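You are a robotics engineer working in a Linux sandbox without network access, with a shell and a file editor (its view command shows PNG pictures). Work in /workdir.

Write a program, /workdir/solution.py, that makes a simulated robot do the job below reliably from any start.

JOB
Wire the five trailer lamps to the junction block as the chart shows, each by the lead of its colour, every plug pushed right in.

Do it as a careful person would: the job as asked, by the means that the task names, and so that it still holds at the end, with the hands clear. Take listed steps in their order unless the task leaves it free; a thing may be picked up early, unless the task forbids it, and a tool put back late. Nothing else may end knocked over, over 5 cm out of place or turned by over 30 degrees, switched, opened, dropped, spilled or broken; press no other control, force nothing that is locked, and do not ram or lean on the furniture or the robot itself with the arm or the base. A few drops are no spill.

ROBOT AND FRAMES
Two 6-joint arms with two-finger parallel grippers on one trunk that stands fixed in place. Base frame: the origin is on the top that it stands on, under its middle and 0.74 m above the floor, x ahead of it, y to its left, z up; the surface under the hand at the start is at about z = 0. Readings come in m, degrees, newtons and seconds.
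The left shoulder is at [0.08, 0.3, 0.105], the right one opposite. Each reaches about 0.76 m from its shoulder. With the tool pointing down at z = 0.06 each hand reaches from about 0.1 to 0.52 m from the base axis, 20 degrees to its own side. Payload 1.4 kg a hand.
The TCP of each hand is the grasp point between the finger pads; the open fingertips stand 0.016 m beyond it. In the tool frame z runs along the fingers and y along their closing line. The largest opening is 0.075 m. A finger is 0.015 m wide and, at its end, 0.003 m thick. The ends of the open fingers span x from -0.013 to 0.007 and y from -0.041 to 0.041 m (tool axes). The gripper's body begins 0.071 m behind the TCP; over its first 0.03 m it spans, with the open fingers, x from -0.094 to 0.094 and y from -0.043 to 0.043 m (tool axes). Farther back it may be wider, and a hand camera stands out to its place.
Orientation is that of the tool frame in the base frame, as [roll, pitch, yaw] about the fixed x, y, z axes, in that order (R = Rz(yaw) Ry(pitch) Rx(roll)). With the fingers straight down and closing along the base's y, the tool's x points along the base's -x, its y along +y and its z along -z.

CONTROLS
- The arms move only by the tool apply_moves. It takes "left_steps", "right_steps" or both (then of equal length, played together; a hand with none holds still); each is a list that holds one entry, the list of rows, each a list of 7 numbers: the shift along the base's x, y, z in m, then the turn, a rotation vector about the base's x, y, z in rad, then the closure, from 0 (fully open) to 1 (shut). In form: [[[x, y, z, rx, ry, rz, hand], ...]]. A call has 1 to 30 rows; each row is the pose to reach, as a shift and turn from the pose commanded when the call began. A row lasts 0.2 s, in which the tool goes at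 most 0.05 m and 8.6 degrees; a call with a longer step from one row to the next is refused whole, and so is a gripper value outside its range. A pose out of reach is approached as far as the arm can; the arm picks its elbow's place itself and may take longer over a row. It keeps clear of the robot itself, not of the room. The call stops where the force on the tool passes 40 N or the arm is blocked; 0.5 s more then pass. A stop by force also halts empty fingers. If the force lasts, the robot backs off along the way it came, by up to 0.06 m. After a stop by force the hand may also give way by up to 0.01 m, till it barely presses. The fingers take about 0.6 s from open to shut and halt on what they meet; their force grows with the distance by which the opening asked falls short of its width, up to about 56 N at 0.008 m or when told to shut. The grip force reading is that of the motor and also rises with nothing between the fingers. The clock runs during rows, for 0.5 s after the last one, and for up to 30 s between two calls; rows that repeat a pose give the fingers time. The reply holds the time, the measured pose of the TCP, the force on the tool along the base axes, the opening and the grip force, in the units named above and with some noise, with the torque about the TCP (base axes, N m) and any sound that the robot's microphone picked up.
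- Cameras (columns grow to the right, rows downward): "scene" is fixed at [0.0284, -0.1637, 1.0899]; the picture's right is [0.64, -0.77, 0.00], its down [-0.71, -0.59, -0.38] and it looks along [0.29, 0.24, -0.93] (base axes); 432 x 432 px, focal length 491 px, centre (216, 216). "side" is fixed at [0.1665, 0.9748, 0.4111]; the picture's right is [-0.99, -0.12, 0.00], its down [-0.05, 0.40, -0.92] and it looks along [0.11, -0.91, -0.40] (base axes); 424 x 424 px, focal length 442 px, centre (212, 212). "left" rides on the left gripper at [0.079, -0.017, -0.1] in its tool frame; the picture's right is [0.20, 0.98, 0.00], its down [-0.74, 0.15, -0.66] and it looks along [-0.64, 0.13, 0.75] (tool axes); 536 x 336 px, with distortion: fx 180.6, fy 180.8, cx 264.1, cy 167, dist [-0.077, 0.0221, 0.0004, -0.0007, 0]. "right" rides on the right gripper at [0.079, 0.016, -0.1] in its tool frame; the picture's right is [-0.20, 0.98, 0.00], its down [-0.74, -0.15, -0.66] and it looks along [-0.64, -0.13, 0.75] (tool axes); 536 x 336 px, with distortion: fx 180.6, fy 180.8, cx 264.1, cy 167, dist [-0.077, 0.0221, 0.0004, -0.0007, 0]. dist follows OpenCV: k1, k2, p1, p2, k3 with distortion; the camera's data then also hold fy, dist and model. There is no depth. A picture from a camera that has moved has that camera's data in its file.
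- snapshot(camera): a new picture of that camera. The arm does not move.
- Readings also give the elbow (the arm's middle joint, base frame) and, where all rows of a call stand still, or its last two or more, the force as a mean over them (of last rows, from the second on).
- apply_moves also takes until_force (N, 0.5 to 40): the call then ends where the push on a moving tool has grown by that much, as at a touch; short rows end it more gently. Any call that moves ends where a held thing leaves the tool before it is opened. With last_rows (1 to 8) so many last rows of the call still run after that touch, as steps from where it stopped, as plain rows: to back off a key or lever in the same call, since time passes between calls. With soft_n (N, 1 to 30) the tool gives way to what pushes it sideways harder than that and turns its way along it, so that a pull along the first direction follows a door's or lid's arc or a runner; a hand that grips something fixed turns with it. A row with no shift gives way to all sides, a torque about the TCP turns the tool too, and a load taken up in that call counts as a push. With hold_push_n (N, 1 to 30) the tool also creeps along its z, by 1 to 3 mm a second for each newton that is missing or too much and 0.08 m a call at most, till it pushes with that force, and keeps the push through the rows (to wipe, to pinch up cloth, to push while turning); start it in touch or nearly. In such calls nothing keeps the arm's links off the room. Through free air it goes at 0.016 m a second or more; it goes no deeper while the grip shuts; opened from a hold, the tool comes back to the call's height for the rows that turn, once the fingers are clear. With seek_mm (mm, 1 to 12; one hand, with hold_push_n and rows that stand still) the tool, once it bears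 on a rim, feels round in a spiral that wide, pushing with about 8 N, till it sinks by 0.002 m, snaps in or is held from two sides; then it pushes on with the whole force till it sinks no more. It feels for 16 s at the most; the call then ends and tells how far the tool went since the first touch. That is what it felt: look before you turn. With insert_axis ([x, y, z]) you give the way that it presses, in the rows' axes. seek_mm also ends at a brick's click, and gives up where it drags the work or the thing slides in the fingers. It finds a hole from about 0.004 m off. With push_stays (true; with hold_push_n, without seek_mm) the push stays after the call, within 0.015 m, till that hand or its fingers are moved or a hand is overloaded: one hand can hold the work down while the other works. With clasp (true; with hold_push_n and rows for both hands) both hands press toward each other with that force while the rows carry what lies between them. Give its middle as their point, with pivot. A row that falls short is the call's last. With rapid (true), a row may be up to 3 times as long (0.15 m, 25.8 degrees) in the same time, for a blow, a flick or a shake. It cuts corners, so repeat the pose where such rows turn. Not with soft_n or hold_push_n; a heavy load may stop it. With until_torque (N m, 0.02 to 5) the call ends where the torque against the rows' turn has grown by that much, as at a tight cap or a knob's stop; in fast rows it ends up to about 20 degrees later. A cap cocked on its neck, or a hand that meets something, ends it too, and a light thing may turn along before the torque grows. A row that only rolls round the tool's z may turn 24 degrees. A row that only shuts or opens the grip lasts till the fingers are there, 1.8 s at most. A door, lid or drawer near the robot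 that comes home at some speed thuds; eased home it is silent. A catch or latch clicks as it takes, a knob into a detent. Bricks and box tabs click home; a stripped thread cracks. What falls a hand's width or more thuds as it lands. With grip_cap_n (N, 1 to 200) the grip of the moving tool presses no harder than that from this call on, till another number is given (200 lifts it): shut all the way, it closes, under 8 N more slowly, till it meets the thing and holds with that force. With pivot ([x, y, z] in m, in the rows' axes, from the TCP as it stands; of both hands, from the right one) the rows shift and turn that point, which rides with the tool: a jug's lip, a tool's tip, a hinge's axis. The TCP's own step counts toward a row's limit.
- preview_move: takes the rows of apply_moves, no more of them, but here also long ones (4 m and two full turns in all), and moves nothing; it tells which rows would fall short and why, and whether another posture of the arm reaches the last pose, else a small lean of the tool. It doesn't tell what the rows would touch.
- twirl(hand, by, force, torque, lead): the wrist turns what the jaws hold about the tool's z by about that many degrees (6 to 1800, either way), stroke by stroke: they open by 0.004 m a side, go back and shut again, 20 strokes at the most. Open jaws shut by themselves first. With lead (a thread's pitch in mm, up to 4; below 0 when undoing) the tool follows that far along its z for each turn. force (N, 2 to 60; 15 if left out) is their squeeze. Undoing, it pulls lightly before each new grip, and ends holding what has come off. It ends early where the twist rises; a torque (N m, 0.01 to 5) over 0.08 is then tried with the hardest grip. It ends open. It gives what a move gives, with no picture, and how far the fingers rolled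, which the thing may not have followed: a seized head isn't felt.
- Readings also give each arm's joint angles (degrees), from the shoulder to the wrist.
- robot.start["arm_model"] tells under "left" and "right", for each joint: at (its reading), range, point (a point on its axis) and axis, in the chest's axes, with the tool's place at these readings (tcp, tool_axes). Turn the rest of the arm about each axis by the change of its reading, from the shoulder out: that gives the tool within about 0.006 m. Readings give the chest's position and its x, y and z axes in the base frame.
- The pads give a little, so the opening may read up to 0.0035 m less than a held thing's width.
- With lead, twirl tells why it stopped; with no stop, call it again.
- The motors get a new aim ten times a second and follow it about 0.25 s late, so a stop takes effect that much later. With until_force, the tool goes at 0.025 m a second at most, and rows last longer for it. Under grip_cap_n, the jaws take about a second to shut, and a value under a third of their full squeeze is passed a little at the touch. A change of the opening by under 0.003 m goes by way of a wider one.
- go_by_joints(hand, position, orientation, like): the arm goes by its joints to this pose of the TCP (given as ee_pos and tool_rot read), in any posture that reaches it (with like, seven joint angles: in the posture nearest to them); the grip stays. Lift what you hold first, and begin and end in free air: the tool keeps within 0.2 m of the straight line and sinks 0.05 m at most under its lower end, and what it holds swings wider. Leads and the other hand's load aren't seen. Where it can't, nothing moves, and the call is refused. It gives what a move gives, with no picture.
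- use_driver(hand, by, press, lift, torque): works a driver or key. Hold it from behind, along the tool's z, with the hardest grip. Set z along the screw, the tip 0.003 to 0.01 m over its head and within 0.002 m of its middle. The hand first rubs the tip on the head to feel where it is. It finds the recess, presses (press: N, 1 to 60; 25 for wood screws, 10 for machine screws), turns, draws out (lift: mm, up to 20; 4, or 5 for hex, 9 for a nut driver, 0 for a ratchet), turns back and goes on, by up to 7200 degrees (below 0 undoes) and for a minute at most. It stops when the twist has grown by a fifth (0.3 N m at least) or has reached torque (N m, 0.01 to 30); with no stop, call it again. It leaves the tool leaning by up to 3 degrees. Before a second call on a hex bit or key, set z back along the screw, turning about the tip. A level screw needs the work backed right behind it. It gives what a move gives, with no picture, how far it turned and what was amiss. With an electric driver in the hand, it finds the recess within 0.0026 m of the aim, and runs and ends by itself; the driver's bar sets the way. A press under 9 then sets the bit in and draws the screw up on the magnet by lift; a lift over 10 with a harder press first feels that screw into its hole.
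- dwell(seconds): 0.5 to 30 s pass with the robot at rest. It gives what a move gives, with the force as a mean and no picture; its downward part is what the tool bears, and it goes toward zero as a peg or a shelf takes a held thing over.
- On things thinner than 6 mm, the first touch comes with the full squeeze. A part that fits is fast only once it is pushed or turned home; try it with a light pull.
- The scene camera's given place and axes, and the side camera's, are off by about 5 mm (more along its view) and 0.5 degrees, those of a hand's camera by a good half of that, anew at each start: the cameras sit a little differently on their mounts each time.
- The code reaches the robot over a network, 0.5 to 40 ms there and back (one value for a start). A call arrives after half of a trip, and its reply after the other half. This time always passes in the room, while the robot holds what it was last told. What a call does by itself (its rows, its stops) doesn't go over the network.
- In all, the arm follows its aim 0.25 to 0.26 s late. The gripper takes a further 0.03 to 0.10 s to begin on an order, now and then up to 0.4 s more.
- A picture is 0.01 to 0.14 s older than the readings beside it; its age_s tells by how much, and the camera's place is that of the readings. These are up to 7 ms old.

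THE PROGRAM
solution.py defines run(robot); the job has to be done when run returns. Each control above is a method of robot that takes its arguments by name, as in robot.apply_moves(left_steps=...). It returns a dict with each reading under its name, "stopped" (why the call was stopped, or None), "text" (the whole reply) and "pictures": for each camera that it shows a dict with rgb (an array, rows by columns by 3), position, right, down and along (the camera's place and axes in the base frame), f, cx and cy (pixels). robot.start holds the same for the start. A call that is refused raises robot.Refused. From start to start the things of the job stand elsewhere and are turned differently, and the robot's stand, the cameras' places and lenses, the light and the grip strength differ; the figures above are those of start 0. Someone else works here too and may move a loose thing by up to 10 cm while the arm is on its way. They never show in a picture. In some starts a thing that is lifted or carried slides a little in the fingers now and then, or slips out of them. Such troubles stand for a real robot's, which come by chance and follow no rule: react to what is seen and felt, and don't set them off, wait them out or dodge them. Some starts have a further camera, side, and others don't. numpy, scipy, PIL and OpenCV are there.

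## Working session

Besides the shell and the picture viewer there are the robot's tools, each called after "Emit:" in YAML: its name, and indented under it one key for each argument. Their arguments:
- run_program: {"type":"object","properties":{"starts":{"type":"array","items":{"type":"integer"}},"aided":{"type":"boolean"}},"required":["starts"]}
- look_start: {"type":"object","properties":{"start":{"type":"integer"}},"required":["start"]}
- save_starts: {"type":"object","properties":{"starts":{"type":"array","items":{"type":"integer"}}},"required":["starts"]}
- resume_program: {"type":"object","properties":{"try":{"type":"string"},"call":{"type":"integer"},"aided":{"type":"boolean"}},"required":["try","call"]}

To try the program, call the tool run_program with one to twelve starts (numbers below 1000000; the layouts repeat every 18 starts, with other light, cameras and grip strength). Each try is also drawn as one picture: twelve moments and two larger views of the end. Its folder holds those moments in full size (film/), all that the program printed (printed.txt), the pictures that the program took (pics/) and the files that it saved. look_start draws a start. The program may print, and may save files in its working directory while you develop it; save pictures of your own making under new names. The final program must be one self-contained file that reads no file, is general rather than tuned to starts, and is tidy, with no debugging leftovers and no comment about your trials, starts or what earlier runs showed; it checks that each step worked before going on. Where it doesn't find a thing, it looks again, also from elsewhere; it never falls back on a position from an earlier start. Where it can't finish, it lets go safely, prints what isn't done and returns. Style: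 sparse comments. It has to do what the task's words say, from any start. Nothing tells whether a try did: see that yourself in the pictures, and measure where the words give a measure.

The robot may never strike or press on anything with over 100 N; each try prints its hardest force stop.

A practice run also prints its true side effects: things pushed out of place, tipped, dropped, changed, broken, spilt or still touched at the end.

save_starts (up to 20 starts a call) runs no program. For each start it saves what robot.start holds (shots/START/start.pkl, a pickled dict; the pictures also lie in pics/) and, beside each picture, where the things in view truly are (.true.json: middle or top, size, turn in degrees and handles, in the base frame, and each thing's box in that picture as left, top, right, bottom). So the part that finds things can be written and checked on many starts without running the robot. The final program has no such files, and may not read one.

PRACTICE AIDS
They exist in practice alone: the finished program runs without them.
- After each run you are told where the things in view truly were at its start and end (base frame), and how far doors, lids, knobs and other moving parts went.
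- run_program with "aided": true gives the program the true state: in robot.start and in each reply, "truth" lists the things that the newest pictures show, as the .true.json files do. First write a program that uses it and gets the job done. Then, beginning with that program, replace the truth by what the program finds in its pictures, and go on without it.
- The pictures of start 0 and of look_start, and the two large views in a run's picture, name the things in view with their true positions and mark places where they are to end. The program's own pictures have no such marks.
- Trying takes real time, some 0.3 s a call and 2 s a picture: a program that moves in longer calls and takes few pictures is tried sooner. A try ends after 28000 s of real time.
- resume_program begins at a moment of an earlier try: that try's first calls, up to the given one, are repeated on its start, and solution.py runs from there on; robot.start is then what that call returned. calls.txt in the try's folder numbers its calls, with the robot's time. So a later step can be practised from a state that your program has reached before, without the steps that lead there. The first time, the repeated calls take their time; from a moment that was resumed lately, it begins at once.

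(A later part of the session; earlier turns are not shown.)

```bash
cd /workdir; cat src/d_plug.py src/e_arm.py
```

```text
# Where the barrel's shaded rear rim seems to lie, and by how many pixels blur swells an outline.
REAR = {"yellow": 0.0283, "green": 0.027, "blue": 0.0261, "brown": 0.0294, "white": 0.026}
SWELL = {"yellow": 0.45, "green": 0.6, "blue": 0.55, "brown": -0.1, "white": 0.7}


class Plug:
    """front: middle of the barrel's front face; axis: the way that the pin points."""

    def __init__(self, colour, front, axis, score=0.0):
        self.colour, self.front, self.axis, self.score = colour, np.array(front, float), unit(axis), score
        self.view = None

    def at(self, behind):
        return self.front - np.multiply.outer(behind, self.axis)

    @property
    def middle(self):
        return self.at(BARREL / 2)

    @property
    def pitch(self):
        return float(np.degrees(np.arcsin(self.axis[2])))

    def moved(self, shift, R):
        return Plug(self.colour, shift + R @ self.front, R @ self.axis, self.score)

    def outline(self, eye, from_behind):
        """Points on the outline as seen from eye, a way out of the plug at each, and which of them show."""
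        off = eye - self.front
        lengthwise = off @ self.axis
        off = off - lengthwise * self.axis
        near, side = unit(off), unit(np.cross(self.axis, off))
        edge = np.arccos(min(RADIUS / (np.linalg.norm(off) + 1e-9), 0.9))
        far = 0.0 if from_behind else np.pi
        front = np.radians([-66, -48, -30, -12, 12, 30, 48, 66] if from_behind else [-70, -55, -40, 40, 55, 70])
        rear = np.radians([-72, -58, -44, -30, 30, 44, 58, 72])
        stations = np.linspace(0.002, BARREL - 0.002, 7)
        boot = np.tile([0.006, 0.008, 0.010], 2)
        behind = np.r_[0 * front, 0 * rear + REAR[self.colour], stations, stations, BARREL + boot]
        radius = np.r_[np.full(len(front) + len(rear) + 14, RADIUS), boot_radius(boot)]
        angle = np.r_[far + front, np.pi - far + rear, np.repeat([edge, -edge], 7), np.repeat([edge, -edge], 3)]
        out = np.outer(np.cos(angle), near) + np.outer(np.sin(angle), side)
        points = self.at(behind) + radius[:, None] * out
        along = np.tile(self.axis, (len(angle), 1))
        ends = len(front) + len(rear)
        along[:ends] = np.cross(self.axis, out[:ends])
        out[:len(front)] += self.axis
        out[len(front):ends] -= self.axis
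        normal = unit(np.cross(along, points - eye))
        slope = np.linalg.norm(off) / (abs(lengthwise + BARREL) + 1e-6)
        shows = np.ones(len(angle), bool)
        shows[len(front):ends] = RADIUS * np.abs(np.sin(rear)) > boot_radius(RADIUS * np.cos(rear) / slope) + 0.001
        shows[-6:] = np.hypot(boot * slope, boot_radius(boot)) > RADIUS + 0.001
        return points, normal * np.sign(np.sum(normal * out, 1))[:, None], shows


def boot_radius(behind):
    return np.maximum(0.0047 - 0.165 * behind, LEAD_RADIUS)


def fit_plug(view, make, count, search, hidden=None):
    """Fits the plug's outline; make(x) gives the plug for count numbers that are each about 0 +- 1."""
    x = np.zeros(count)
    first = make(x)
    from_behind = (view.p - first.middle) @ first.axis < 0

    def residual(x):
        uv = view.project(make(x).outline(view.p, from_behind)[0])
        return (np.sum((uv - pixels) * normal, 1) + SWELL[first.colour]) * sure / 0.5, x

    signals = view.signals(first.colour)
    for stage, reach in enumerate((search, 2.5, 1.5, 1.5)):
        points, out, shows = make(x).outline(view.p, from_behind)
        if hidden:
            shows &= ~hidden(points)
        uv = view.project(points)
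        normal = unit(view.project(points + 0.0005 * out) - uv)
        if stage:
            pixels, drop, own = view.edges(signals, uv, normal, reach, view.mask(first.colour))
            sure = ramp(drop, 0.015, 0.12) * (0.4 + 0.6 * own) * shows
        else:
            pixels, sure = uv + view.align(signals, uv[shows], normal[shows], reach), 0.5 * shows
        x = solve(residual, x, [0.01] * count, 3, soft=reach)
    plug = make(x)
    miss = residual(x)[0] * 0.5 / np.maximum(sure, 1e-6)
    plug.score = float(np.sum(np.minimum(2 * sure, 1) * (np.abs(miss) < 0.9)) / max(shows.sum(), 12))
    return plug


def on_table(view, guess, height=0.002, search=3, pitch=None, slack=2.5):
    """Refines a plug that lies at about the guessed height and pitch."""
    ray = guess.middle - view.p
    ray = ray / max(-ray[2], 0.01)
    size = 4 * np.linalg.norm(guess.middle - view.p) / view.K[0, 0]
    pitch = guess.pitch if pitch is None else pitch

    def make(x):
        axis = unit(toward(heading(guess.axis) + 10 * x[2]) + np.tan(np.radians(pitch + slack * x[4])) * Z)
        middle = guess.middle + 2 * size * np.array([x[0], x[1], 0]) + height * x[3] * ray
        return Plug(guess.colour, middle + axis * BARREL / 2, axis)

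    return fit_plug(view, make, 5, search)


def in_hand(view, tcp, tool, held, slack=(0.004, 0.001, 3.0)):
    """Refines a held plug, in the tool's frame; slack: how far it may have slid along, across and turned."""
    eye = (view.p - tcp) @ tool
    across = np.cross(held.axis, Y)

    def make(x):
        axis = about(Y, slack[2] * x[2]) @ held.axis
        pad = held.at(HOLD) + slack[0] * x[0] * held.axis + slack[1] * x[1] * across + 0.0004 * x[3] * Y
        return Plug(held.colour, pad + HOLD * axis, axis).moved(tcp, tool)

    def hidden(points):
        points = (points - tcp) @ tool
        behind = np.zeros(len(points), bool)
        for y in (0.005, 0.0065, 0.009):
            x, _, z = (eye + (points - eye) * ((y * np.sign(eye[1]) - eye[1]) / (points[:, 1] - eye[1]))[:, None]).T
            behind |= (z < 0.0165) & (x < 0.008) & (x > np.interp(-z, -FINGER[:, 0], FINGER[:, 1])) & (z < points[:, 2] + 0.003)
        return behind

    return fit_plug(view, make, 4, 3, hidden).moved(-tool.T @ tcp, tool.T)


def in_socket(view, board, name, colour):
    """The plug that sits in this socket, wholly or partly."""
    def make(x, gap):
        axis = board.R @ unit([1, 0.07 * x[1], 0.07 * x[2]])
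        return Plug(colour, board.socket(name) + 0.0005 * board.R @ [0, x[3], x[4]] - (gap + 0.002 * x[0]) * axis, axis)

    fits = [fit_plug(view, lambda x: make(x, gap), 5, 2) for gap in (0.0, 0.005)]
    return max(fits, key=lambda plug: plug.score)


def likeness(view, plugs):
    """How well each plug's shape matches its colour's mask: a filled barrel, a bare rim, a lead behind."""
    front = np.array([p.front for p in plugs])[:, None]
    axis = np.array([p.axis for p in plugs])[:, None]
    ray = unit(front - axis * BARREL / 2 - view.p)
    side = unit(np.cross(axis, ray))
    slant = np.abs(np.sum(axis * ray, -1, keepdims=True))
    bulge = RADIUS * np.minimum(slant / np.sqrt(1.001 - slant ** 2), 3)

    def shown(behind, across, swell=0):
        behind, across = (np.array(v, float)[None, :, None] for v in zip(*itertools.product(behind, across)))
        uv = view.project(front - axis * (behind + swell * bulge) + side * across)
        return view.sample(view.mask(plugs[0].colour), uv), view.visible(uv)

    def mean(value, seen):
        return (value * seen).sum(1) / np.maximum(seen.sum(1), 1)

    body, body_seen = shown(np.linspace(0.003, 0.026, 6), (-0.004, 0, 0.004))
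    rim = mean(*shown((0.004, 0.014, 0.024), (-0.012, 0.012)))
    ahead = mean(*shown((-0.006, -0.012, -0.018), (-0.003, 0, 0.003), -1))
    neck = mean(*shown((0.040, 0.048), (-0.008, 0.008), 1))
    lead, lead_seen = shown((0.034, 0.040, 0.047, 0.054), (-0.002, 0, 0.002))
    lead = mean(lead.reshape(-1, 4, 3).max(2), lead_seen[:, 1::3])
    fill = mean(body, body_seen) * ramp(body_seen.mean(1), 0.3, 0.8)
    return fill * (0.65 + 0.35 * np.minimum(lead / np.maximum(0.8 * fill, 0.1), 1)) - 0.8 * rim - 0.6 * ahead - 0.4 * neck


def find_plugs(view, colour, plausible, middle=(0.27, 0.0, RADIUS), span=(0.27, 0.68)):
    """The plugs of that colour that lie on the table in this picture, likeliest first."""
    step = 0.002
    points = grid(np.subtract(middle, [*span, 0]), step * Y, step * X, round(2 * span[1] / step), round(2 * span[0] / step))
    uv = view.project(points)
    mask = view.sample(view.mask(colour), uv) * view.visible(uv)
    blob = cv2.GaussianBlur(mask, (0, 0), 2.2) - 0.7 * cv2.GaussianBlur(mask, (0, 0), 8)
    tops = (blob == ndimage.maximum_filter(blob, 9)) & (blob > 0.22) & view.resolves(points)
    spots = (spot for spot in points[tops][np.argsort(-blob[tops])] if plausible(spot, colour))
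    found = []
    for spot in itertools.islice(spots, 7):
        guesses = [Plug(colour, spot + toward(a) * (BARREL / 2 + slide), toward(a))
                   for a in range(0, 360, 12) for slide in (-0.008, -0.004, 0, 0.004, 0.008)]
        scores = likeness(view, guesses)
        if scores.max() < 0.2:
            continue
        plug = on_table(view, guesses[np.argmax(scores)])
        plug.score = float(likeness(view, [plug])[0] * (0.5 + 0.5 * plug.score))
        plug.view = view
        if plug.score > 0.25:
            found.append(plug)
    found.sort(key=lambda p: -p.score)
    return [p for n, p in enumerate(found) if all(apart(p.middle, q.middle) > 0.02 for q in found[:n])]


def on_lead(view, colour, point, axis, reach):
    """The nearby stretch of that lead: a point on it, its direction and how well it shows."""
    offsets, turns = np.arange(-reach, reach + 1e-4, 0.0007), np.arange(-30, 31, 5)
    ways = np.array([about(Z, t) @ axis for t in turns])
    centres = point + np.outer(offsets, np.cross(Z, axis))
    line = centres[:, None, None] + ways[None, :, None] * np.linspace(-0.012, 0.012, 9)[:, None]
    shown = view.sample(view.mask(colour), view.project(line.reshape(-1, 9, 3))).mean(1).reshape(len(offsets), -1)
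    merit = ndimage.gaussian_filter(shown, (2.5, 0.7)) * (1 - 0.3 * (offsets / reach) ** 2)[:, None]
    i, j = np.unravel_index(np.argmax(merit), merit.shape)
    return centres[i], ways[j], shown[i, j]


def room(view, colour, point, axis, radius):
    """How far from this point of a lead the next thing lies, on its right and on its left."""
    offsets = np.arange(radius + 0.001, 0.025, 0.001)
    free = []
    for side in (-1, 1):
        uv = view.project(grid(point - 0.007 * axis - (radius - LEAD_RADIUS) * Z + side * offsets[0] * np.cross(Z, axis),
                               0.002 * axis, side * 0.001 * np.cross(Z, axis), 7, len(offsets)))
        own = view.sample(view.mask(colour), uv) * (offsets > radius + 0.006)[:, None]
        taken = np.sort(np.maximum(view.sample(view.clutter(colour), uv), own), 1)[:, -2] > 0.4
        free.append(offsets[np.argmax(taken)] if taken.any() else 0.025)
    return np.array(free)


class Bench:
    """The table from above, put together from several pictures."""

    STEP = 0.004

    def __init__(self, views, board):
        self.views = views
        self.points = grid([0.04, -0.68, LEAD_RADIUS], self.STEP * Y, self.STEP * X, 341, 120)
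        fine = self.points[:, :, None] + 0.001 * np.array([(-1, -1, 0), (-1, 1, 0), (1, -1, 0), (1, 1, 0)])
        clear = board.local(self.points)[..., 0] < -0.008
        self.seen = np.zeros(clear.shape, bool)
        self.shown = {colour: np.zeros(clear.shape, np.float32) for colour in COLOURS}
        for view in views:
            uv = view.project(fine).reshape(len(fine), -1, 2)
            good = view.visible(uv).reshape(fine.shape[:3]).all(2) & view.resolves(self.points) & clear
            self.seen |= good
            for colour, mask in view.leads().items():
                self.shown[colour] = np.maximum(self.shown[colour], view.sample(mask, uv).reshape(fine.shape[:3]).max(2) * good)

    def others(self, colour):
        return np.max([shown for other, shown in self.shown.items() if other != colour], 0) > 0.4

    def clearance(self, colour, points):
        """How far each of these points is from the nearest lead of another colour."""
        free = ndimage.distance_transform_edt(~self.others(colour)).astype(np.float32) * self.STEP
        return View.sample(free, (points - self.points[0, 0])[..., 1::-1] / self.STEP)

    def trace(self, colour, start):
        """Points every 5 mm along that lead from start on, across hidden stretches, as far as it shows."""
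        doubt = ramp(self.shown[colour], 0.5, 0.1) * np.where(self.seen & ~self.others(colour), 8.0, 1.0)
        index = np.arange(doubt.size).reshape(doubt.shape)
        rows, columns = doubt.shape
        links = [(index[:rows - i, max(-j, 0):columns - max(j, 0)].ravel(), index[i:, max(j, 0):columns + min(j, 0)].ravel(),
                  np.hypot(i, j) * self.STEP) for i, j in ((0, 1), (1, -1), (1, 0), (1, 1))]
        a, b = (np.concatenate([link[k] for link in links]) for k in (0, 1))
        length = np.concatenate([np.full(len(link[0]), link[2]) for link in links])
        toll = length * (1 + doubt.flat[a] + doubt.flat[b])
        first = int(np.argmin(apart(self.points, start)))
        cost, before = dijkstra(sparse.csr_matrix((toll, (a, b)), (doubt.size,) * 2), False, first, True, limit=1.3)
        points, support = self.points.reshape(-1, 3), np.zeros(doubt.size)
        for n in np.argsort(cost)[1:np.isfinite(cost).sum()]:
            support[n] = support[before[n]] + self.STEP * (1 - min(doubt.flat[n] * 1.2, 3))
        chain = [int(np.argmax(support))]
        while before[chain[-1]] >= 0:
            chain.append(before[chain[-1]])
        line = ndimage.gaussian_filter1d(points[chain[::-1]], 1.5, axis=0, mode="nearest")
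        run = np.r_[0, np.cumsum(apart(line[1:], line[:-1]))]
        return np.stack([np.interp(np.arange(0, run[-1] + 1e-6, 0.005), run, column) for column in line.T], 1)

    def shows(self, colour, points):
        return View.sample(ndimage.maximum_filter(self.shown[colour], 3), (points - self.points[0, 0])[..., 1::-1] / self.STEP)

    def loose_end(self, colour, known):
        """A stand-in for a plug that doesn't show: where its lead goes out of sight, away from the known end."""
        likeliest = self.points.reshape(-1, 3)[np.argmax(ndimage.gaussian_filter(self.shown[colour], 4))]
        line = self.trace(colour, self.trace(colour, likeliest)[-1] if known is None else known)
        if len(line) < 12:
            return None
        axis = unit(line[-1] - line[-6])
        return Plug(colour, line[-1] + BOOT * axis, axis)


SIDE = {"left": 1, "right": -1}
UPPER_ARM, FOREARM = 0.264, 0.2522
LIMITS = np.array([(-125, -70, 0, -74.25, -80, -118), (125, 110, 150, 101.75, 80, 118)])
# N m for each radian that a joint is held off its aim, from the shoulder to the wrist.
STIFFNESS = (300, 300, 300, 12, 12, 12)
# Balls (x, y, z, radius) that fill a finger, y from its pad, and the rest of the hand.
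FINGER_BALLS = np.array([(0.005, 0.001, 0.014, 0.002), (-0.004, 0.001, 0.014, 0.002), (-0.017, 0.001, -0.002, 0.002),
                         (0.005, 0.003, -0.002, 0.002), (-0.027, 0.002, -0.018, 0.003), (0.003, 0.005, -0.018, 0.004),
                         (-0.036, 0.005, -0.032, 0.006), (0.001, 0.008, -0.032, 0.007), (-0.003, 0.011, -0.047, 0.011),
                         (-0.035, 0.011, -0.05, 0.011), (-0.072, 0.01, -0.058, 0.018)])
HAND_BALLS = np.array([(-0.055, 0, -0.09, 0.042), (-0.005, 0, -0.09, 0.035), (0.045, 0, -0.11, 0.02),
                       (0.085, 0, -0.107, 0.027), (-0.044, 0, -0.15, 0.042)])


def shoulder_of(hand):
    return np.array([0.06, 0.3 * SIDE[hand], 0.105])


class Posture:
    """The joints of an arm whose tool is at p, R; spare is how many degrees the tightest of them has left."""

    def __init__(self, hand, p, R):
        self.p, self.R = p, R
        base = shoulder_of(hand)
        centre = p - 0.044 * R[:, 0] - 0.1662 * R[:, 2]
        out = unit((centre - base) * [1, 1, 0])
        across = np.array([-out[1], out[0], 0.0])
        sideways = R[:, 2] @ across
        link = unit(R[:, 2] - sideways * across)
        wrist, shoulder = centre - 0.074 * link, base + 0.02 * out
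        r, h = (wrist - shoulder) @ out, wrist[2] - shoulder[2]
        cosine = (r * r + h * h - UPPER_ARM ** 2 - FOREARM ** 2) / (2 * UPPER_ARM * FOREARM)
        bend = np.arccos(np.clip(cosine, -1, 1))
        rise = np.arctan2(r, h) - np.arctan2(FOREARM * np.sin(bend), UPPER_ARM + FOREARM * np.cos(bend))
        pitch = np.arctan2(link @ out, link[2]) % (2 * np.pi) - rise - bend
        pivot = link[2] * out - (link @ out) * Z
        twist = np.arctan2(-(R[:, 1] @ pivot), R[:, 0] @ pivot)
        self.joints = np.array([np.arctan2(out[1], out[0]), rise, bend, pitch, np.arcsin(sideways), twist])
        degrees = np.degrees(self.joints)
        self.spare = min((degrees - LIMITS[0]).min(), (LIMITS[1] - degrees).min(), (0.95 - cosine) * 100)
        elbow = shoulder + UPPER_ARM * (np.sin(rise) * out + np.cos(rise) * Z)
        self.points = np.array([base, shoulder, elbow, wrist, centre, centre])
        self.axes = np.array([Z, across, across, across, pivot, R[:, 2]])

    @staticmethod
    def pose(hand, joints):
        yaw, rise, bend, pitch, sideways, twist = joints
        out = toward(np.degrees(yaw))
        upper, fore, link, pivot = (np.sin(a) * out + np.cos(a) * Z for a in np.cumsum([rise, bend, pitch, np.pi / 2]))
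        z = np.cos(sideways) * link + np.sin(sideways) * np.cross(Z, out)
        x = np.cos(twist) * pivot + np.sin(twist) * np.cross(z, pivot)
        centre = shoulder_of(hand) + 0.02 * out + UPPER_ARM * upper + FOREARM * fore + 0.074 * link
        return centre + 0.044 * x + 0.1662 * z, np.c_[x, np.cross(z, x), z]

    def strained(self, force, at):
        """The pose to command, so that the soft joints press with this force while the tool stays put."""
        p, R = self.p, self.R
        for point, axis, stiffness in reversed(list(zip(self.points, self.axes, STIFFNESS))):
            give = turn(axis * (axis @ np.cross(at - point, force)) / stiffness)
            p, R = point + give @ (p - point), give @ R
        return p, R

    def hand_balls(self, opening):
        finger = FINGER_BALLS + [0, opening / 2, 0, 0]
        balls = np.r_[finger, finger * [1, -1, 1, 1], HAND_BALLS]
        return np.c_[self.p + balls[:, :3] @ self.R.T, balls[:, 3]]

    def link_balls(self):
        """Balls that fill the links; the first seven are the upper arm."""
        shoulder, elbow, wrist, centre = self.points[1:5]
        line = np.r_[np.linspace(shoulder, elbow, 7), np.linspace(elbow, wrist, 7)[1:], [centre]]
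        return np.c_[line, np.r_[np.full(6, 0.038), 0.055, 0.06, 0.055, np.full(3, 0.042), 0.055, 0.055]]


def straight(stations, step):
    """Poses along straight lines through these stations, without the first."""
    poses = []
    for (p, R), (goal, final) in zip(stations, stations[1:]):
        vec = turn_of(final @ R.T)
        count = int(max(np.linalg.norm(goal - p) / step, np.linalg.norm(vec) / 0.11)) + 1
        poses += [(p + share * (goal - p), turn(share * vec) @ R) for share in np.arange(1, count + 1) / count]
    return poses


def swing(hand, stations, step):
    """Poses through these stations with every joint turning evenly, without the first."""
    joints = [Posture(hand, *station).joints for station in stations]
    poses = []
    for start, end in zip(joints, joints[1:]):
        probe = [Posture.pose(hand, q) for q in np.linspace(start, end, 9)]
        rate = max(max(np.linalg.norm(b[0] - a[0]) / step, np.linalg.norm(turn_of(b[1] @ a[1].T)) / 0.125)
                   for a, b in zip(probe, probe[1:]))
        poses += [Posture.pose(hand, q) for q in np.linspace(start, end, int(8 * rate) + 2)[1:]]
    return poses


def finger_outline(width):
    """Points on the outline of the open fingers as the hand's camera sees it, and a point inside for each."""
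    z = np.r_[np.arange(0.010, -0.015, -0.003), -0.018, -0.022, -0.026]
    flare, thick = (np.interp(-z, -FINGER[:, 0], FINGER[:, k]) for k in (1, 2))
    ridge, flank = np.c_[0 * z + 0.007, width / 2 + thick, z], np.c_[flare, 0 * z + width / 2, z]
    tip = np.tile([0.0062, width / 2 + 0.0013, 0.0142], (3, 1))
    points = np.r_[ridge, flank, tip]
    along = np.r_[np.gradient(ridge, axis=0), np.gradient(flank, axis=0), 0 * tip + Y]
    inner = np.r_[flank, ridge, tip - [0.004, 0, 0.008]]
    return [np.r_[a, a * [1, -1, 1]] for a in (points, unit(along), inner)]


class Arm:
    """One arm: its readings, its camera and its moves."""

    def __init__(self, robot, name):
        self.robot, self.name, self.heard = robot, name, ""
        self.take(robot.start)
        self.aim, self.opening = (self.p, self.R), self.width
        view = View(robot.start["pictures"][name])
        self.eye = (view.p - self.p) @ self.R, self.R.T @ view.R
        self.mount = np.zeros(3)
        self.fixes = []

    def take(self, reply):
        self.p = np.array(reply[self.name + "_ee_pos"], float)
        self.R = Rotation.from_euler("xyz", reply[self.name + "_tool_rot"], degrees=True).as_matrix()
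        self.width = reply[self.name + "_width"]
        self.heard += str(reply.get("heard") or "")

    def look(self):
        view = View(self.robot.snapshot(camera=self.name)["pictures"][self.name])
        self.R = view.R @ self.eye[1].T
        self.p = view.p - self.R @ self.eye[0]
        view.p = view.p + self.R @ self.mount
        view.hide_gripper(self.p, self.R, self.width)
        return view

    def pose_in(self, view):
        """The tool's pose that goes with this view's camera pose."""
        R = view.R @ self.eye[1].T
        return view.p - R @ (self.eye[0] + self.mount), R

    def calibrate(self, views):
        """Finds how the camera sits on its mount, from the outline of the fully open fingers."""
        points, along, inner = finger_outline(0.075)

        def shown(spots, x):
            return views[0].project(spots, self.eye[0] + 0.003 * x, self.eye[1])

        brightest = np.max([view.grey for view in views], 0)
        x = np.zeros(3)
        for reach in (7, 4, 2, 2):
            uv = shown(points, x)
            normal = unit(shown(points + 0.0005 * along, x) - uv)[:, ::-1] * [1, -1]
            normal *= np.sign(np.sum(normal * (uv - shown(inner, x)), 1))[:, None]
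            pixels, drop, _ = views[0].edges([-brightest], uv, normal, reach)
            sure = ramp(drop, 0.04, 0.15) / 0.4
            x = solve(lambda x: (np.sum((shown(points, x) - pixels) * normal, 1) * sure, x), x, [0.01] * 3, 4, reach)
        dbg("mount", self.name, 3 * x, np.median(np.abs(np.sum((shown(points, x) - pixels) * normal, 1))), int((sure > 1).sum()))
        self.mount = 0.003 * x

    def fix(self, p):
        """Shift and tilt from the read pose to the true one, as last measured nearest to p."""
        if not self.fixes:
            return np.zeros(3), np.eye(3)
        return min(reversed(self.fixes), key=lambda f: max(np.linalg.norm(f[0] - p), 0.04))[1:]

    def as_read(self, p, R):
        shift, tilt = self.fix(p)
        return p - shift, tilt.T @ R

    def play(self, poses, opening=None):
        """Commands these poses, a row each. Tells whether they all ran."""
        self.opening = self.opening if opening is None else opening
        closure = float(np.clip(1 - self.opening / 0.075, 0, 1))
        while poses:
            turns = [turn_of(R @ self.aim[1].T) for _, R in poses[:30]]
            count = next((n for n, vec in enumerate(turns) if n and np.linalg.norm(vec) > 1.9), len(turns))
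            rows = [[*map(float, p - self.aim[0]), *map(float, vec), closure] for (p, _), vec in zip(poses[:count], turns)]
            reply = self.robot.apply_moves(**{self.name + "_steps": [rows]})
            self.take(reply)
            if reply["stopped"] or "out of reach" in reply["text"]:
                self.aim = self.p, self.R
                return False
            self.aim, poses = poses[count - 1], poses[count:]
        return True

    def go(self, *stations, step=0.04, opening=None, settle=0):
        """Moves in straight lines through these stations, making up for the joints' present lag."""
        lag, turned = self.aim[0] - self.p, self.aim[1] @ self.R.T
        if np.linalg.norm(lag) < 0.014:
            stations = [(p + lag, turned @ R) for p, R in stations]
        poses = straight([self.aim, *stations], step)
        return self.play(poses + poses[-1:] * settle, opening)

    def shift(self, by, **options):
        return self.go((self.p + by, self.R), **options)

    def grip(self, opening):
        return self.play([self.aim] * 2, opening)

    def ease(self):
        """Takes the strain off a tool that bears on something."""
        self.play(straight([self.aim, (self.p, self.R)], 0.02))

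    def touch_down(self, p, R, doubt):
        """Lowers the hand toward p, which may be off by doubt in height, until the fingertips rest on the table."""
        self.go((p + (doubt + 0.003) * Z, R), step=0.008)
        lag = self.aim[0] - self.p
        for height in np.arange(doubt - 0.003, -0.024, -0.005):
            ran = self.play(straight([self.aim, (p + lag + height * Z, self.aim[1])], 0.003))
            if not ran or self.p[2] > p[2] + height + 0.0033:
                break
        dbg("touch", height * 1e3, (self.p - p) * 1e3)
        self.play(straight([self.aim, (p + lag + (self.p[2] - p[2] - 0.0005) * Z, self.aim[1])], 0.01))
```

```bash
cd /workdir; cat src/f_cell.py src/g_plan.py src/h_chart.py
```

```text
def box_gap(balls, boxes):
    outside = np.maximum(boxes[:, 0] - balls[:, None, :3], balls[:, None, :3] - boxes[:, 1])
    return (np.linalg.norm(np.maximum(outside, 0), axis=2) + np.minimum(outside.max(2), 0) - balls[:, 3:]).min()


def ball_gap(a, b):
    return (np.linalg.norm(a[:, None, :3] - b[:, :3], axis=2) - a[:, 3:] - b[:, 3]).min()


class Cell:
    """What the arms must keep clear of, and the ways round it."""

    STAND = np.array([((-0.05, -0.05, -1), (0.05, 0.05, 0.09)), ((-0.02, -0.02, -1), (0.02, 0.02, 2))]
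                     + [((0.025, y - 0.1, -1), (0.097, y + 0.1, 0.02)) for y in (-0.3, 0.3)]
                     + [((0.02, y - 0.042, -1), (0.105, y + 0.042, 0.14)) for y in (-0.3, 0.3)])
    BOARD = ([((0, SOCKETS[name] - width / 2, -1), (depth, SOCKETS[name] + width / 2, height))
              for name, width, depth, height, _ in HOUSINGS]
             + [((0.13, -0.4, -1), (0.4, 0.3, 0.28)), ((-2, -2, -1), (2, -0.68, 2))])

    def __init__(self, board, arms):
        self.board, self.arms = board, arms

    def fixed_gap(self, balls):
        plugs = [((-0.06, SOCKETS[name] - 0.008, 0.024), (0, SOCKETS[name] + 0.008, 0.042)) for name in self.board.filled]
        local = np.c_[self.board.local(balls[:, :3]), balls[:, 3]]
        return min(box_gap(local, np.array(self.BOARD + plugs)), box_gap(balls, self.STAND))

    def balls(self, hand):
        arm = self.arms[hand]
        posture = Posture(hand, arm.p, arm.R)
        return np.r_[posture.hand_balls(arm.opening), posture.link_balls()]

    def margins(self, hand, p, R, opening=0.024):
        """Degrees that the joints have left at this pose, and the gap to the nearest thing."""
        posture = Posture(hand, p, R)
        if posture.spare < -6:
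            return posture.spare, -1.0
        own, links = posture.hand_balls(opening), posture.link_balls()
        if opening == 0:
            own = np.r_[posture.hand_balls(2 * RADIUS), [(*(p + R @ (PAD + HOLD * attitude(0, LEAN)[0])), 0.012)]]
        moving = np.r_[own, links[4:]]
        other = self.balls(HANDS[1 - HANDS.index(hand)])
        return posture.spare, min(self.fixed_gap(moving), ball_gap(own, links[:7]), ball_gap(moving, other) - 0.01)

    def strain(self, hand, p, R, opening=0.024):
        """How tight this pose is: 0 with room to spare, infinite if it can't be had."""
        spare, gap = self.margins(hand, p, R, opening)
        return np.inf if spare < 3 or gap < 0.001 else float(ramp(spare, 14, 3) + 1.5 * ramp(gap, 0.014, 0.001))

    def screen(self, view):
        """Marks where the arms, the post and the plugs that are home hide the table."""
        balls = [Posture(hand, arm.p, arm.R).link_balls() for hand, arm in self.arms.items()] + [[(0, 0, 0.02, 0.065)]]
        balls += [[(*self.board.world([-back, SOCKETS[name], SOCKET_Z]), 0.012) for back in (0.005, 0.018, 0.031)]
                  for name in self.board.filled]
        for ball in np.concatenate(balls):
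            view.hide_ball(ball[:3], ball[3])
        return view

    def on_bench(self, spot, colour):
        x, y, _ = self.board.local(spot)
        return x < (-0.014 if colour == "white" else 0.03) and -0.66 < y < 0.64 and spot[0] > 0.05

    def above(self, hand, p, R, height, opening=0.024, least=0.001):
        """The highest pose straight over this one, up to that height, that the arm can have."""
        while p[2] < height - 0.005:
            higher = p + min(0.015, height - p[2]) * Z
            spare, gap = self.margins(hand, higher, R, opening)
            if spare < 2 or gap < least:
                break
            p = higher
        return p, R

    def route(self, arm, goal, opening, step):
        """Poses that lead up, across and down to the goal, or None."""
        hand, base = arm.name, shoulder_of(arm.name) * [1, 1, 0]
        ends = [self.margins(hand, *pose, opening) for pose in (arm.aim, goal)]
        if ends[1][0] < 0.5:
            return None
        least = min(0.004, *(gap - 0.002 for _, gap in ends))
        tightest = min(0.5, ends[0][0] - 0.5)
        up, over = (self.above(hand, *pose, 0.115 if pose[0][2] < 0.095 else 0, opening, least) for pose in (arm.aim, goal))
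        twists = [Posture(hand, *pose).joints[5] for pose in (up, over)]

        def easy(share, keep):
            out = ((1 - share) * up[0] + share * over[0] - base) * [1, 1, 0]
            yaw = heading(out) - keep * np.degrees(np.interp(share, (0, 1), twists))
            return base + unit(out) * np.clip(np.linalg.norm(out), 0.26, 0.4) + 0.13 * Z, attitude(yaw, 20)

        def clear(p, R):
            spare, gap = self.margins(hand, p, R, opening)
            floor = min(0.095, *(end[2] + 0.3 * apart(p, end) for end in (up[0], over[0]))) - 0.012
            return spare > tightest and gap > least and p[2] > floor

        for keep, shares in ((1, ()), (0.8, (0.5,)), (0.8, (0.15, 0.85)), (0, (0.5,)), (0, (0, 1)), (0, (0, 0.5, 1))):
            across = swing(hand, [up, *(easy(share, keep) for share in shares), over], step)
            if all(clear(*pose) for pose in across):
                return straight([arm.aim, up], step) + across + straight([over, goal], 0.03)
        return None


class Grasp:
    """A way to take a lead, so far behind its plug's front, and where to bring it."""

    def __init__(self, hand, plug, behind, point, axis, flip=0, lean=LEAN, roll=0):
        self.hand, self.plug, self.behind, self.axis = hand, plug, behind, axis
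        self.flip, self.lean, self.roll = flip, lean, roll
        self.on_plug = behind < BARREL
        self.radius = RADIUS if self.on_plug else LEAD_RADIUS
        self.point = point * [1, 1, 0] + self.radius * Z
        self.cost, self.socket, self.entry, self.rest = 0.0, None, 0, None

    def pose(self, point=None, axis=None, opening=0.02):
        """The tool's pose with its pads at this point of the lead and its tips on the table."""
        point, axis = (self.point, self.axis) if point is None else (point, axis)
        R = attitude(heading(axis) + self.flip, self.lean, self.roll)
        return point - (R @ PAD) * [1, 1, 0] + (tip_depth(R, opening) - self.radius) * Z, R

    def fits(self, width):
        """Whether fingers shut to this width hold the one thing that they should."""
        return 0.0108 < width < 0.0136 if self.on_plug else 0.001 < width < 0.006

    def adapt(self, point, axis):
        """Rolls the hand as need be to reach the lead where it has turned out to lie."""
        for self.roll in sorted(self.roll + np.arange(-12, 13, 4), key=lambda roll: abs(roll - self.roll)):
            p, R = self.pose(point, axis)
            if abs(self.roll) < 23 and min(Posture(self.hand, p + up * Z, R).spare for up in (-0.005, 0.04)) > 1.5:
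                return True
        return False


class Planner:
    """Chooses which plug to take next, with which hand, and where to lay it if it must be taken anew."""

    def __init__(self, cell):
        self.cell, self.board = cell, cell.board
        self.entries = {(hand, name): self.entry(hand, name) for hand in HANDS for name in SOCKETS}
        self.setbacks, self.crowded, self.misses = [], [], []

    def note(self, grasp):
        self.setbacks.append((grasp.plug.colour, grasp.hand, grasp.point))

    def failures(self, colour, hand, point):
        return sum(1 if h == hand else 0.4 for c, h, p in self.setbacks if c == colour and apart(p, point) < 0.017)

    def entry(self, hand, name):
        """Cost and roll of the easiest way for that hand to push a plug into that socket."""
        options = []
        for roll in (0, 10, -10, 20, -20, 28, -28):
            R = attitude(self.board.yaw, LEAN, roll)
            p = self.board.socket(name) - HOLD * self.board.R[:, 0] - R @ PAD
            posture = Posture(hand, p, R)
            pressed = Posture(hand, *posture.strained(24 * self.board.R[:, 0], self.board.socket(name)))
            spare = min(posture.spare, pressed.spare, Posture(hand, p + [-0.04, 0, 0.06], R).spare)
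            options.append((np.inf if spare < 5 else abs(roll) / 30 + ramp(spare, 20, 5), roll))
        return min(options)

    def hover(self, grasp):
        """Where the hand first looks at the lead: well over it, and drawn back from the board."""
        p, R = grasp.pose()
        back = p - 0.012 * ramp(self.board.local(p)[0], -0.07, -0.04) * self.board.R[:, 0]
        return max((self.cell.above(grasp.hand, q, R, p[2] + 0.08) for q in (back, p)), key=lambda pose: round(pose[0][2], 3))

    def rate(self, grasp, point=None, axis=None):
        p, R = grasp.pose(point, axis)
        if Posture(grasp.hand, p + 0.062 * Z, R).spare < 2.5:
            return np.inf
        return self.cell.strain(grasp.hand, p, R) + abs(grasp.roll) / 30

    def direct(self, plug, name):
        """The best grasp from which this plug can go straight into that socket, or None."""
        best = None
        for hand in HANDS:
            extra, entry = self.entries[hand, name]
            extra += 0.8 * self.misses.count((hand, name))
            for roll in (0, 9, -9, 17, -17):
                if extra + abs(roll) / 30 >= (best.cost if best else np.inf):
                    break
                grasp = Grasp(hand, plug, HOLD, plug.at(HOLD), plug.axis, roll=roll)
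                grasp.cost = extra + self.rate(grasp) + 2 * self.failures(plug.colour, hand, grasp.point)
                if grasp.cost < (best.cost if best else np.inf):
                    grasp.socket, grasp.entry, best = name, entry, grasp
        return best

    def handles(self, plug, line, bench):
        """Grasps by which this plug, or the lead behind it, can be moved; the best first."""
        spots = []
        if plug.view:
            free = room(plug.view, plug.colour, plug.at(HOLD), plug.axis, RADIUS)
            spots.append((HOLD, plug.at(HOLD), plug.axis, ramp(free, 0.012, 0.008).sum() * 0.6))
        free, shows = bench.clearance(plug.colour, line), bench.shows(plug.colour, line)
        spots += [(BOOT + 0.005 * k, line[k], unit(line[k - 4] - line[k + 4]), 1 + 1.5 * ramp(free[k], 0.02, 0.004))
                  for k in range(5, min(len(line) - 4, 72), 4) if shows[k - 2:k + 3].min() > 0.4]
        grasps = []
        for (behind, point, axis, cost), hand, flip in itertools.product(spots, HANDS, (0, 180)):
            options = [Grasp(hand, plug, behind, point, axis, flip, lean, roll)
                       for lean, roll in ((5, 0), (20, 0), (10, 14), (10, -14))]
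            for grasp in options:
                grasp.cost = (cost + 6 * behind + self.rate(grasp) + grasp.lean / 100
                              + 2.5 * self.failures(plug.colour, hand, point))
            grasps.append(min(options, key=lambda g: g.cost))
        return sorted((g for g in grasps if g.cost < np.inf), key=lambda g: g.cost)

    def resting_place(self, grasp, source, name, bench):
        """Where to bring the gripped point, so that the plug is then easy to take for that socket."""
        plug = grasp.plug
        spots = grid([0.16, -0.5, grasp.radius], 0.02 * Y, 0.02 * X, 52, 14).reshape(-1, 3)
        if grasp.on_plug:
            yaws = np.repeat(np.arange(-100, 101, 20), len(spots))
            ends = spots = np.tile(spots, (11, 1))
            axes = np.c_[np.cos(np.radians(yaws)), np.sin(np.radians(yaws)), 0 * yaws]
            cost = 0.7 * (1 - np.sum(axes * unit(spots - source), 1)) + np.abs(yaws) / 300
        else:
            axes = unit((plug.middle - spots) * [1, 1, 0])
            ends = spots + axes * (grasp.behind - HOLD)
            cost = np.where(apart(spots, plug.middle) > grasp.behind + 0.035, 0.0, np.inf)
        free = bench.clearance(plug.colour, np.stack([ends - 0.01 * axes, ends, ends + 0.02 * axes], 1)).min(1)
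        cost += 3 * apart(spots, grasp.point) + 2.5 * ramp(free, 0.035, 0.008) + ramp(free, 0.07, 0.03) / 3
        cost += 2 * ramp(self.board.local(ends)[:, 0], -0.1, -0.05) + 2 * apart(ends, self.board.socket(name))
        cost[(self.board.local(spots)[:, 0] > -0.05) | (apart(ends, plug.at(HOLD)) < 0.03)] = np.inf
        for other, colour in self.board.filled.items():
            if colour == plug.colour:
                cost[apart(spots, self.board.socket(other)) > LEAD_LENGTH - grasp.behind - 0.05] = np.inf
        found, good = [], 0
        for k in np.argsort(cost)[:500]:
            if cost[k] == np.inf or good > 4:
                break
            strain = self.rate(grasp, spots[k], axes[k])
            if strain > 0.9:
                continue
            ways = (about(Z, a) @ axes[k] for a in (0, 15, -15))
            onward = [self.direct(Plug(plug.colour, ends[k] + HOLD * way, way), name) for way in ways]
            if all(onward):
                good += 1
                found.append((cost[k] + strain + np.mean([g.cost for g in onward]), k))
            elif apart(ends[k], [0.28, 0, 0]) < apart(plug.middle, [0.28, 0, 0]) - 0.05:
                found.append((cost[k] + strain + 4, k))
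        if not found:
            return None
        total, k = min(found)
        return spots[k], axes[k], total

    def relay(self, plug, name, bench):
        """The best way to lay this plug somewhere else, or None."""
        line = bench.trace(plug.colour, plug.at(BOOT))
        source = line[min(len(line) - 1, 50)] if len(line) > 12 else plug.at(0.2)
        best = None
        for n, grasp in enumerate(self.handles(plug, line, bench)[:14]):
            if best and (grasp.cost + 1 > best.cost or n > 5):
                break
            found = self.resting_place(grasp, source, name, bench)
            if found:
                grasp.rest, grasp.cost = found[:2], grasp.cost + found[2]
                best = grasp if best is None or grasp.cost < best.cost else best
        return best

    def choose(self, plugs, open_sockets, views):
        """The next grasp, or None. Plugs near the board go first, before leads are laid over them."""
        options = []
        for plug in plugs:
            names = sorted(open_sockets[plug.colour], key=lambda name: -SOCKETS[name])
            mates = [p for p in plugs if p.colour == plug.colour and p is not plug]
            leftmost = plug.middle[1] > mates[0].middle[1] if mates else plug.axis[1] > 0
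            name = names[0 if leftmost else -1]
            order = -8 * self.board.local(plug.middle)[0] + 2 * ramp(plug.score, 0.6, 0.3)
            for other in plugs:
                x, y, _ = self.board.local(other.middle)
                order += (other is not plug) * ramp(x, -0.15, -0.1) * ramp(abs(y - SOCKETS[name]), 0.1, 0.05)
            grasp = plug.view and self.direct(plug, name)
            crowded = any(colour == plug.colour and apart(point, plug.at(HOLD)) < 0.012 for colour, point in self.crowded)
            if grasp and grasp.cost < 3.5 and not crowded:
                tight = room(plug.view, plug.colour, plug.at(HOLD), plug.axis, RADIUS).min()
                options.append((order + 0.5 * grasp.cost + 1.5 * ramp(tight, 0.016, 0.009), plug, name, grasp))
            options.append((order + 2 + 0.7 * sum(c == plug.colour for c, _, _ in self.setbacks), plug, name, None))
        dbg("options", " ".join("%s>%s%s:%.1f" % (p.colour[:2], n, "" if g else "(relay)", c) for c, p, n, g in sorted(options, key=lambda o: o[0])[:6]))
        bench = None
        for _, plug, name, grasp in sorted(options, key=lambda option: option[0]):
            if not grasp:
                bench = bench or Bench(views, self.board)
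                grasp = self.relay(plug, name, bench)
            if grasp:
                return grasp
        return None


def lettering(text, size):
    """That text as a blurred patch of ink that fills the given width and height."""
    image = np.zeros((60, 400), np.uint8)
    cv2.putText(image, text, (10, 45), cv2.FONT_HERSHEY_SIMPLEX, 1.2, 255, 4)
    left, top, width, height = cv2.boundingRect(image)
    patch = cv2.resize(image[top:top + height, left:left + width].astype(np.float32), size, interpolation=cv2.INTER_AREA)
    return cv2.GaussianBlur(np.pad(patch, 3), (0, 0), 1.0)


def read_chart(view, board):
    """How clearly this picture shows the chart that leans behind the block, and the sockets that it gives each colour."""
    pixel, up = 0.0013, about(Y, 29) @ Z
    uv = view.project(board.world(grid([0.12, 0.35, 0] + 0.3 * up, -pixel * Y, -pixel * up, 680, 230)))
    seen = view.visible(uv)
    grey = view.sample(view.grey, uv, cv2.INTER_CUBIC)
    ink = np.where(seen, np.clip(1 - grey / (ndimage.maximum_filter(cv2.blur(grey, (5, 5)), 31) + 1e-3), 0, 1), 0).astype(np.float32)
    shown = {colour: view.sample(view.mask(colour), uv) * seen for colour in COLOURS + ("red", "orange") if colour != "white"}

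    def stacked(image, size, pitch):
        mean = cv2.blur(image.astype(np.float32), size)
        return np.array([np.roll(mean, -round(n * pitch), 0) for n in range(5)])

    def column(pitch):
        boxes = stacked(ink * (1 - np.max(list(shown.values()), 0)), (21, 19), pitch) - np.roll(stacked(ink, (21, 3), pitch), round(pitch / 2), 1)
        bars = np.roll(stacked(np.max([shown[colour] for colour in COLOURS if colour in shown], 0), (100, 13), pitch), -round(2.9 * pitch), 2)
        score = (boxes.min(0) + bars.mean(0))[15:round(215 - 4 * pitch), 15:360]
        return score.max(), pitch, np.array(np.unravel_index(np.argmax(score), score.shape)) + 15

    score, pitch, (top, left) = max((column(pitch) for pitch in np.arange(27, 32.5, 0.75)), key=lambda found: found[0])
    first = round(left + 5.1 * pitch)
    lenses = stacked(shown["red"] + shown["orange"], (15, 19), pitch).mean(0)[top - 9:top + 10, first:first + 30]
    drop, right = np.array(np.unravel_index(np.argmax(lenses), lenses.shape)) + [-9, first]
    rows = np.round(top + pitch * np.arange(5)).astype(int)
    bars = np.array([[shown[colour][row + drop // 2 - 5:row + drop // 2 + 6, left + 25:right - 20].mean() if colour in shown else 0.2
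                      for colour in COLOURS] for row in rows])
    lamps, fits = [name for name, *_ in HOUSINGS if not name.isdigit()], np.zeros((5, 5))
    for (n, row), (k, (name, *_, lens)) in itertools.product(enumerate(rows + drop), enumerate(h for h in HOUSINGS if h[0] in lamps)):
        strip = ink[max(row - 14, 0):row + 16, right + 9:right + 128]
        sizes = itertools.product(range(52, 66, 3) if name == "plate" else range(88, 104, 2), (12, 14))
        fits[n, k] = max(cv2.matchTemplate(strip, lettering(name.upper(), size), cv2.TM_CCOEFF_NORMED).max() for size in sizes)
        fits[n, k] += 0.5 * (shown[lens][row - 5:row + 6, right - 4:right + 5].mean() if lens else 0.3)
    colours, named = (linear_sum_assignment(table, maximize=True)[1] for table in (bars, fits))
    clear = min(score, *(2 * bars[range(5), colours]), *(fits[range(5), named] - 0.4))
    dbg("chart", score, pitch, top, left, drop, right - left, bars[range(5), colours] * 10, fits[range(5), named] * 10)
    keep("chart", fits=fits, bars=bars)
    return clear, {COLOURS[colour]: [str(n + 1), lamps[lamp]] for n, (colour, lamp) in enumerate(zip(colours, named))}
```

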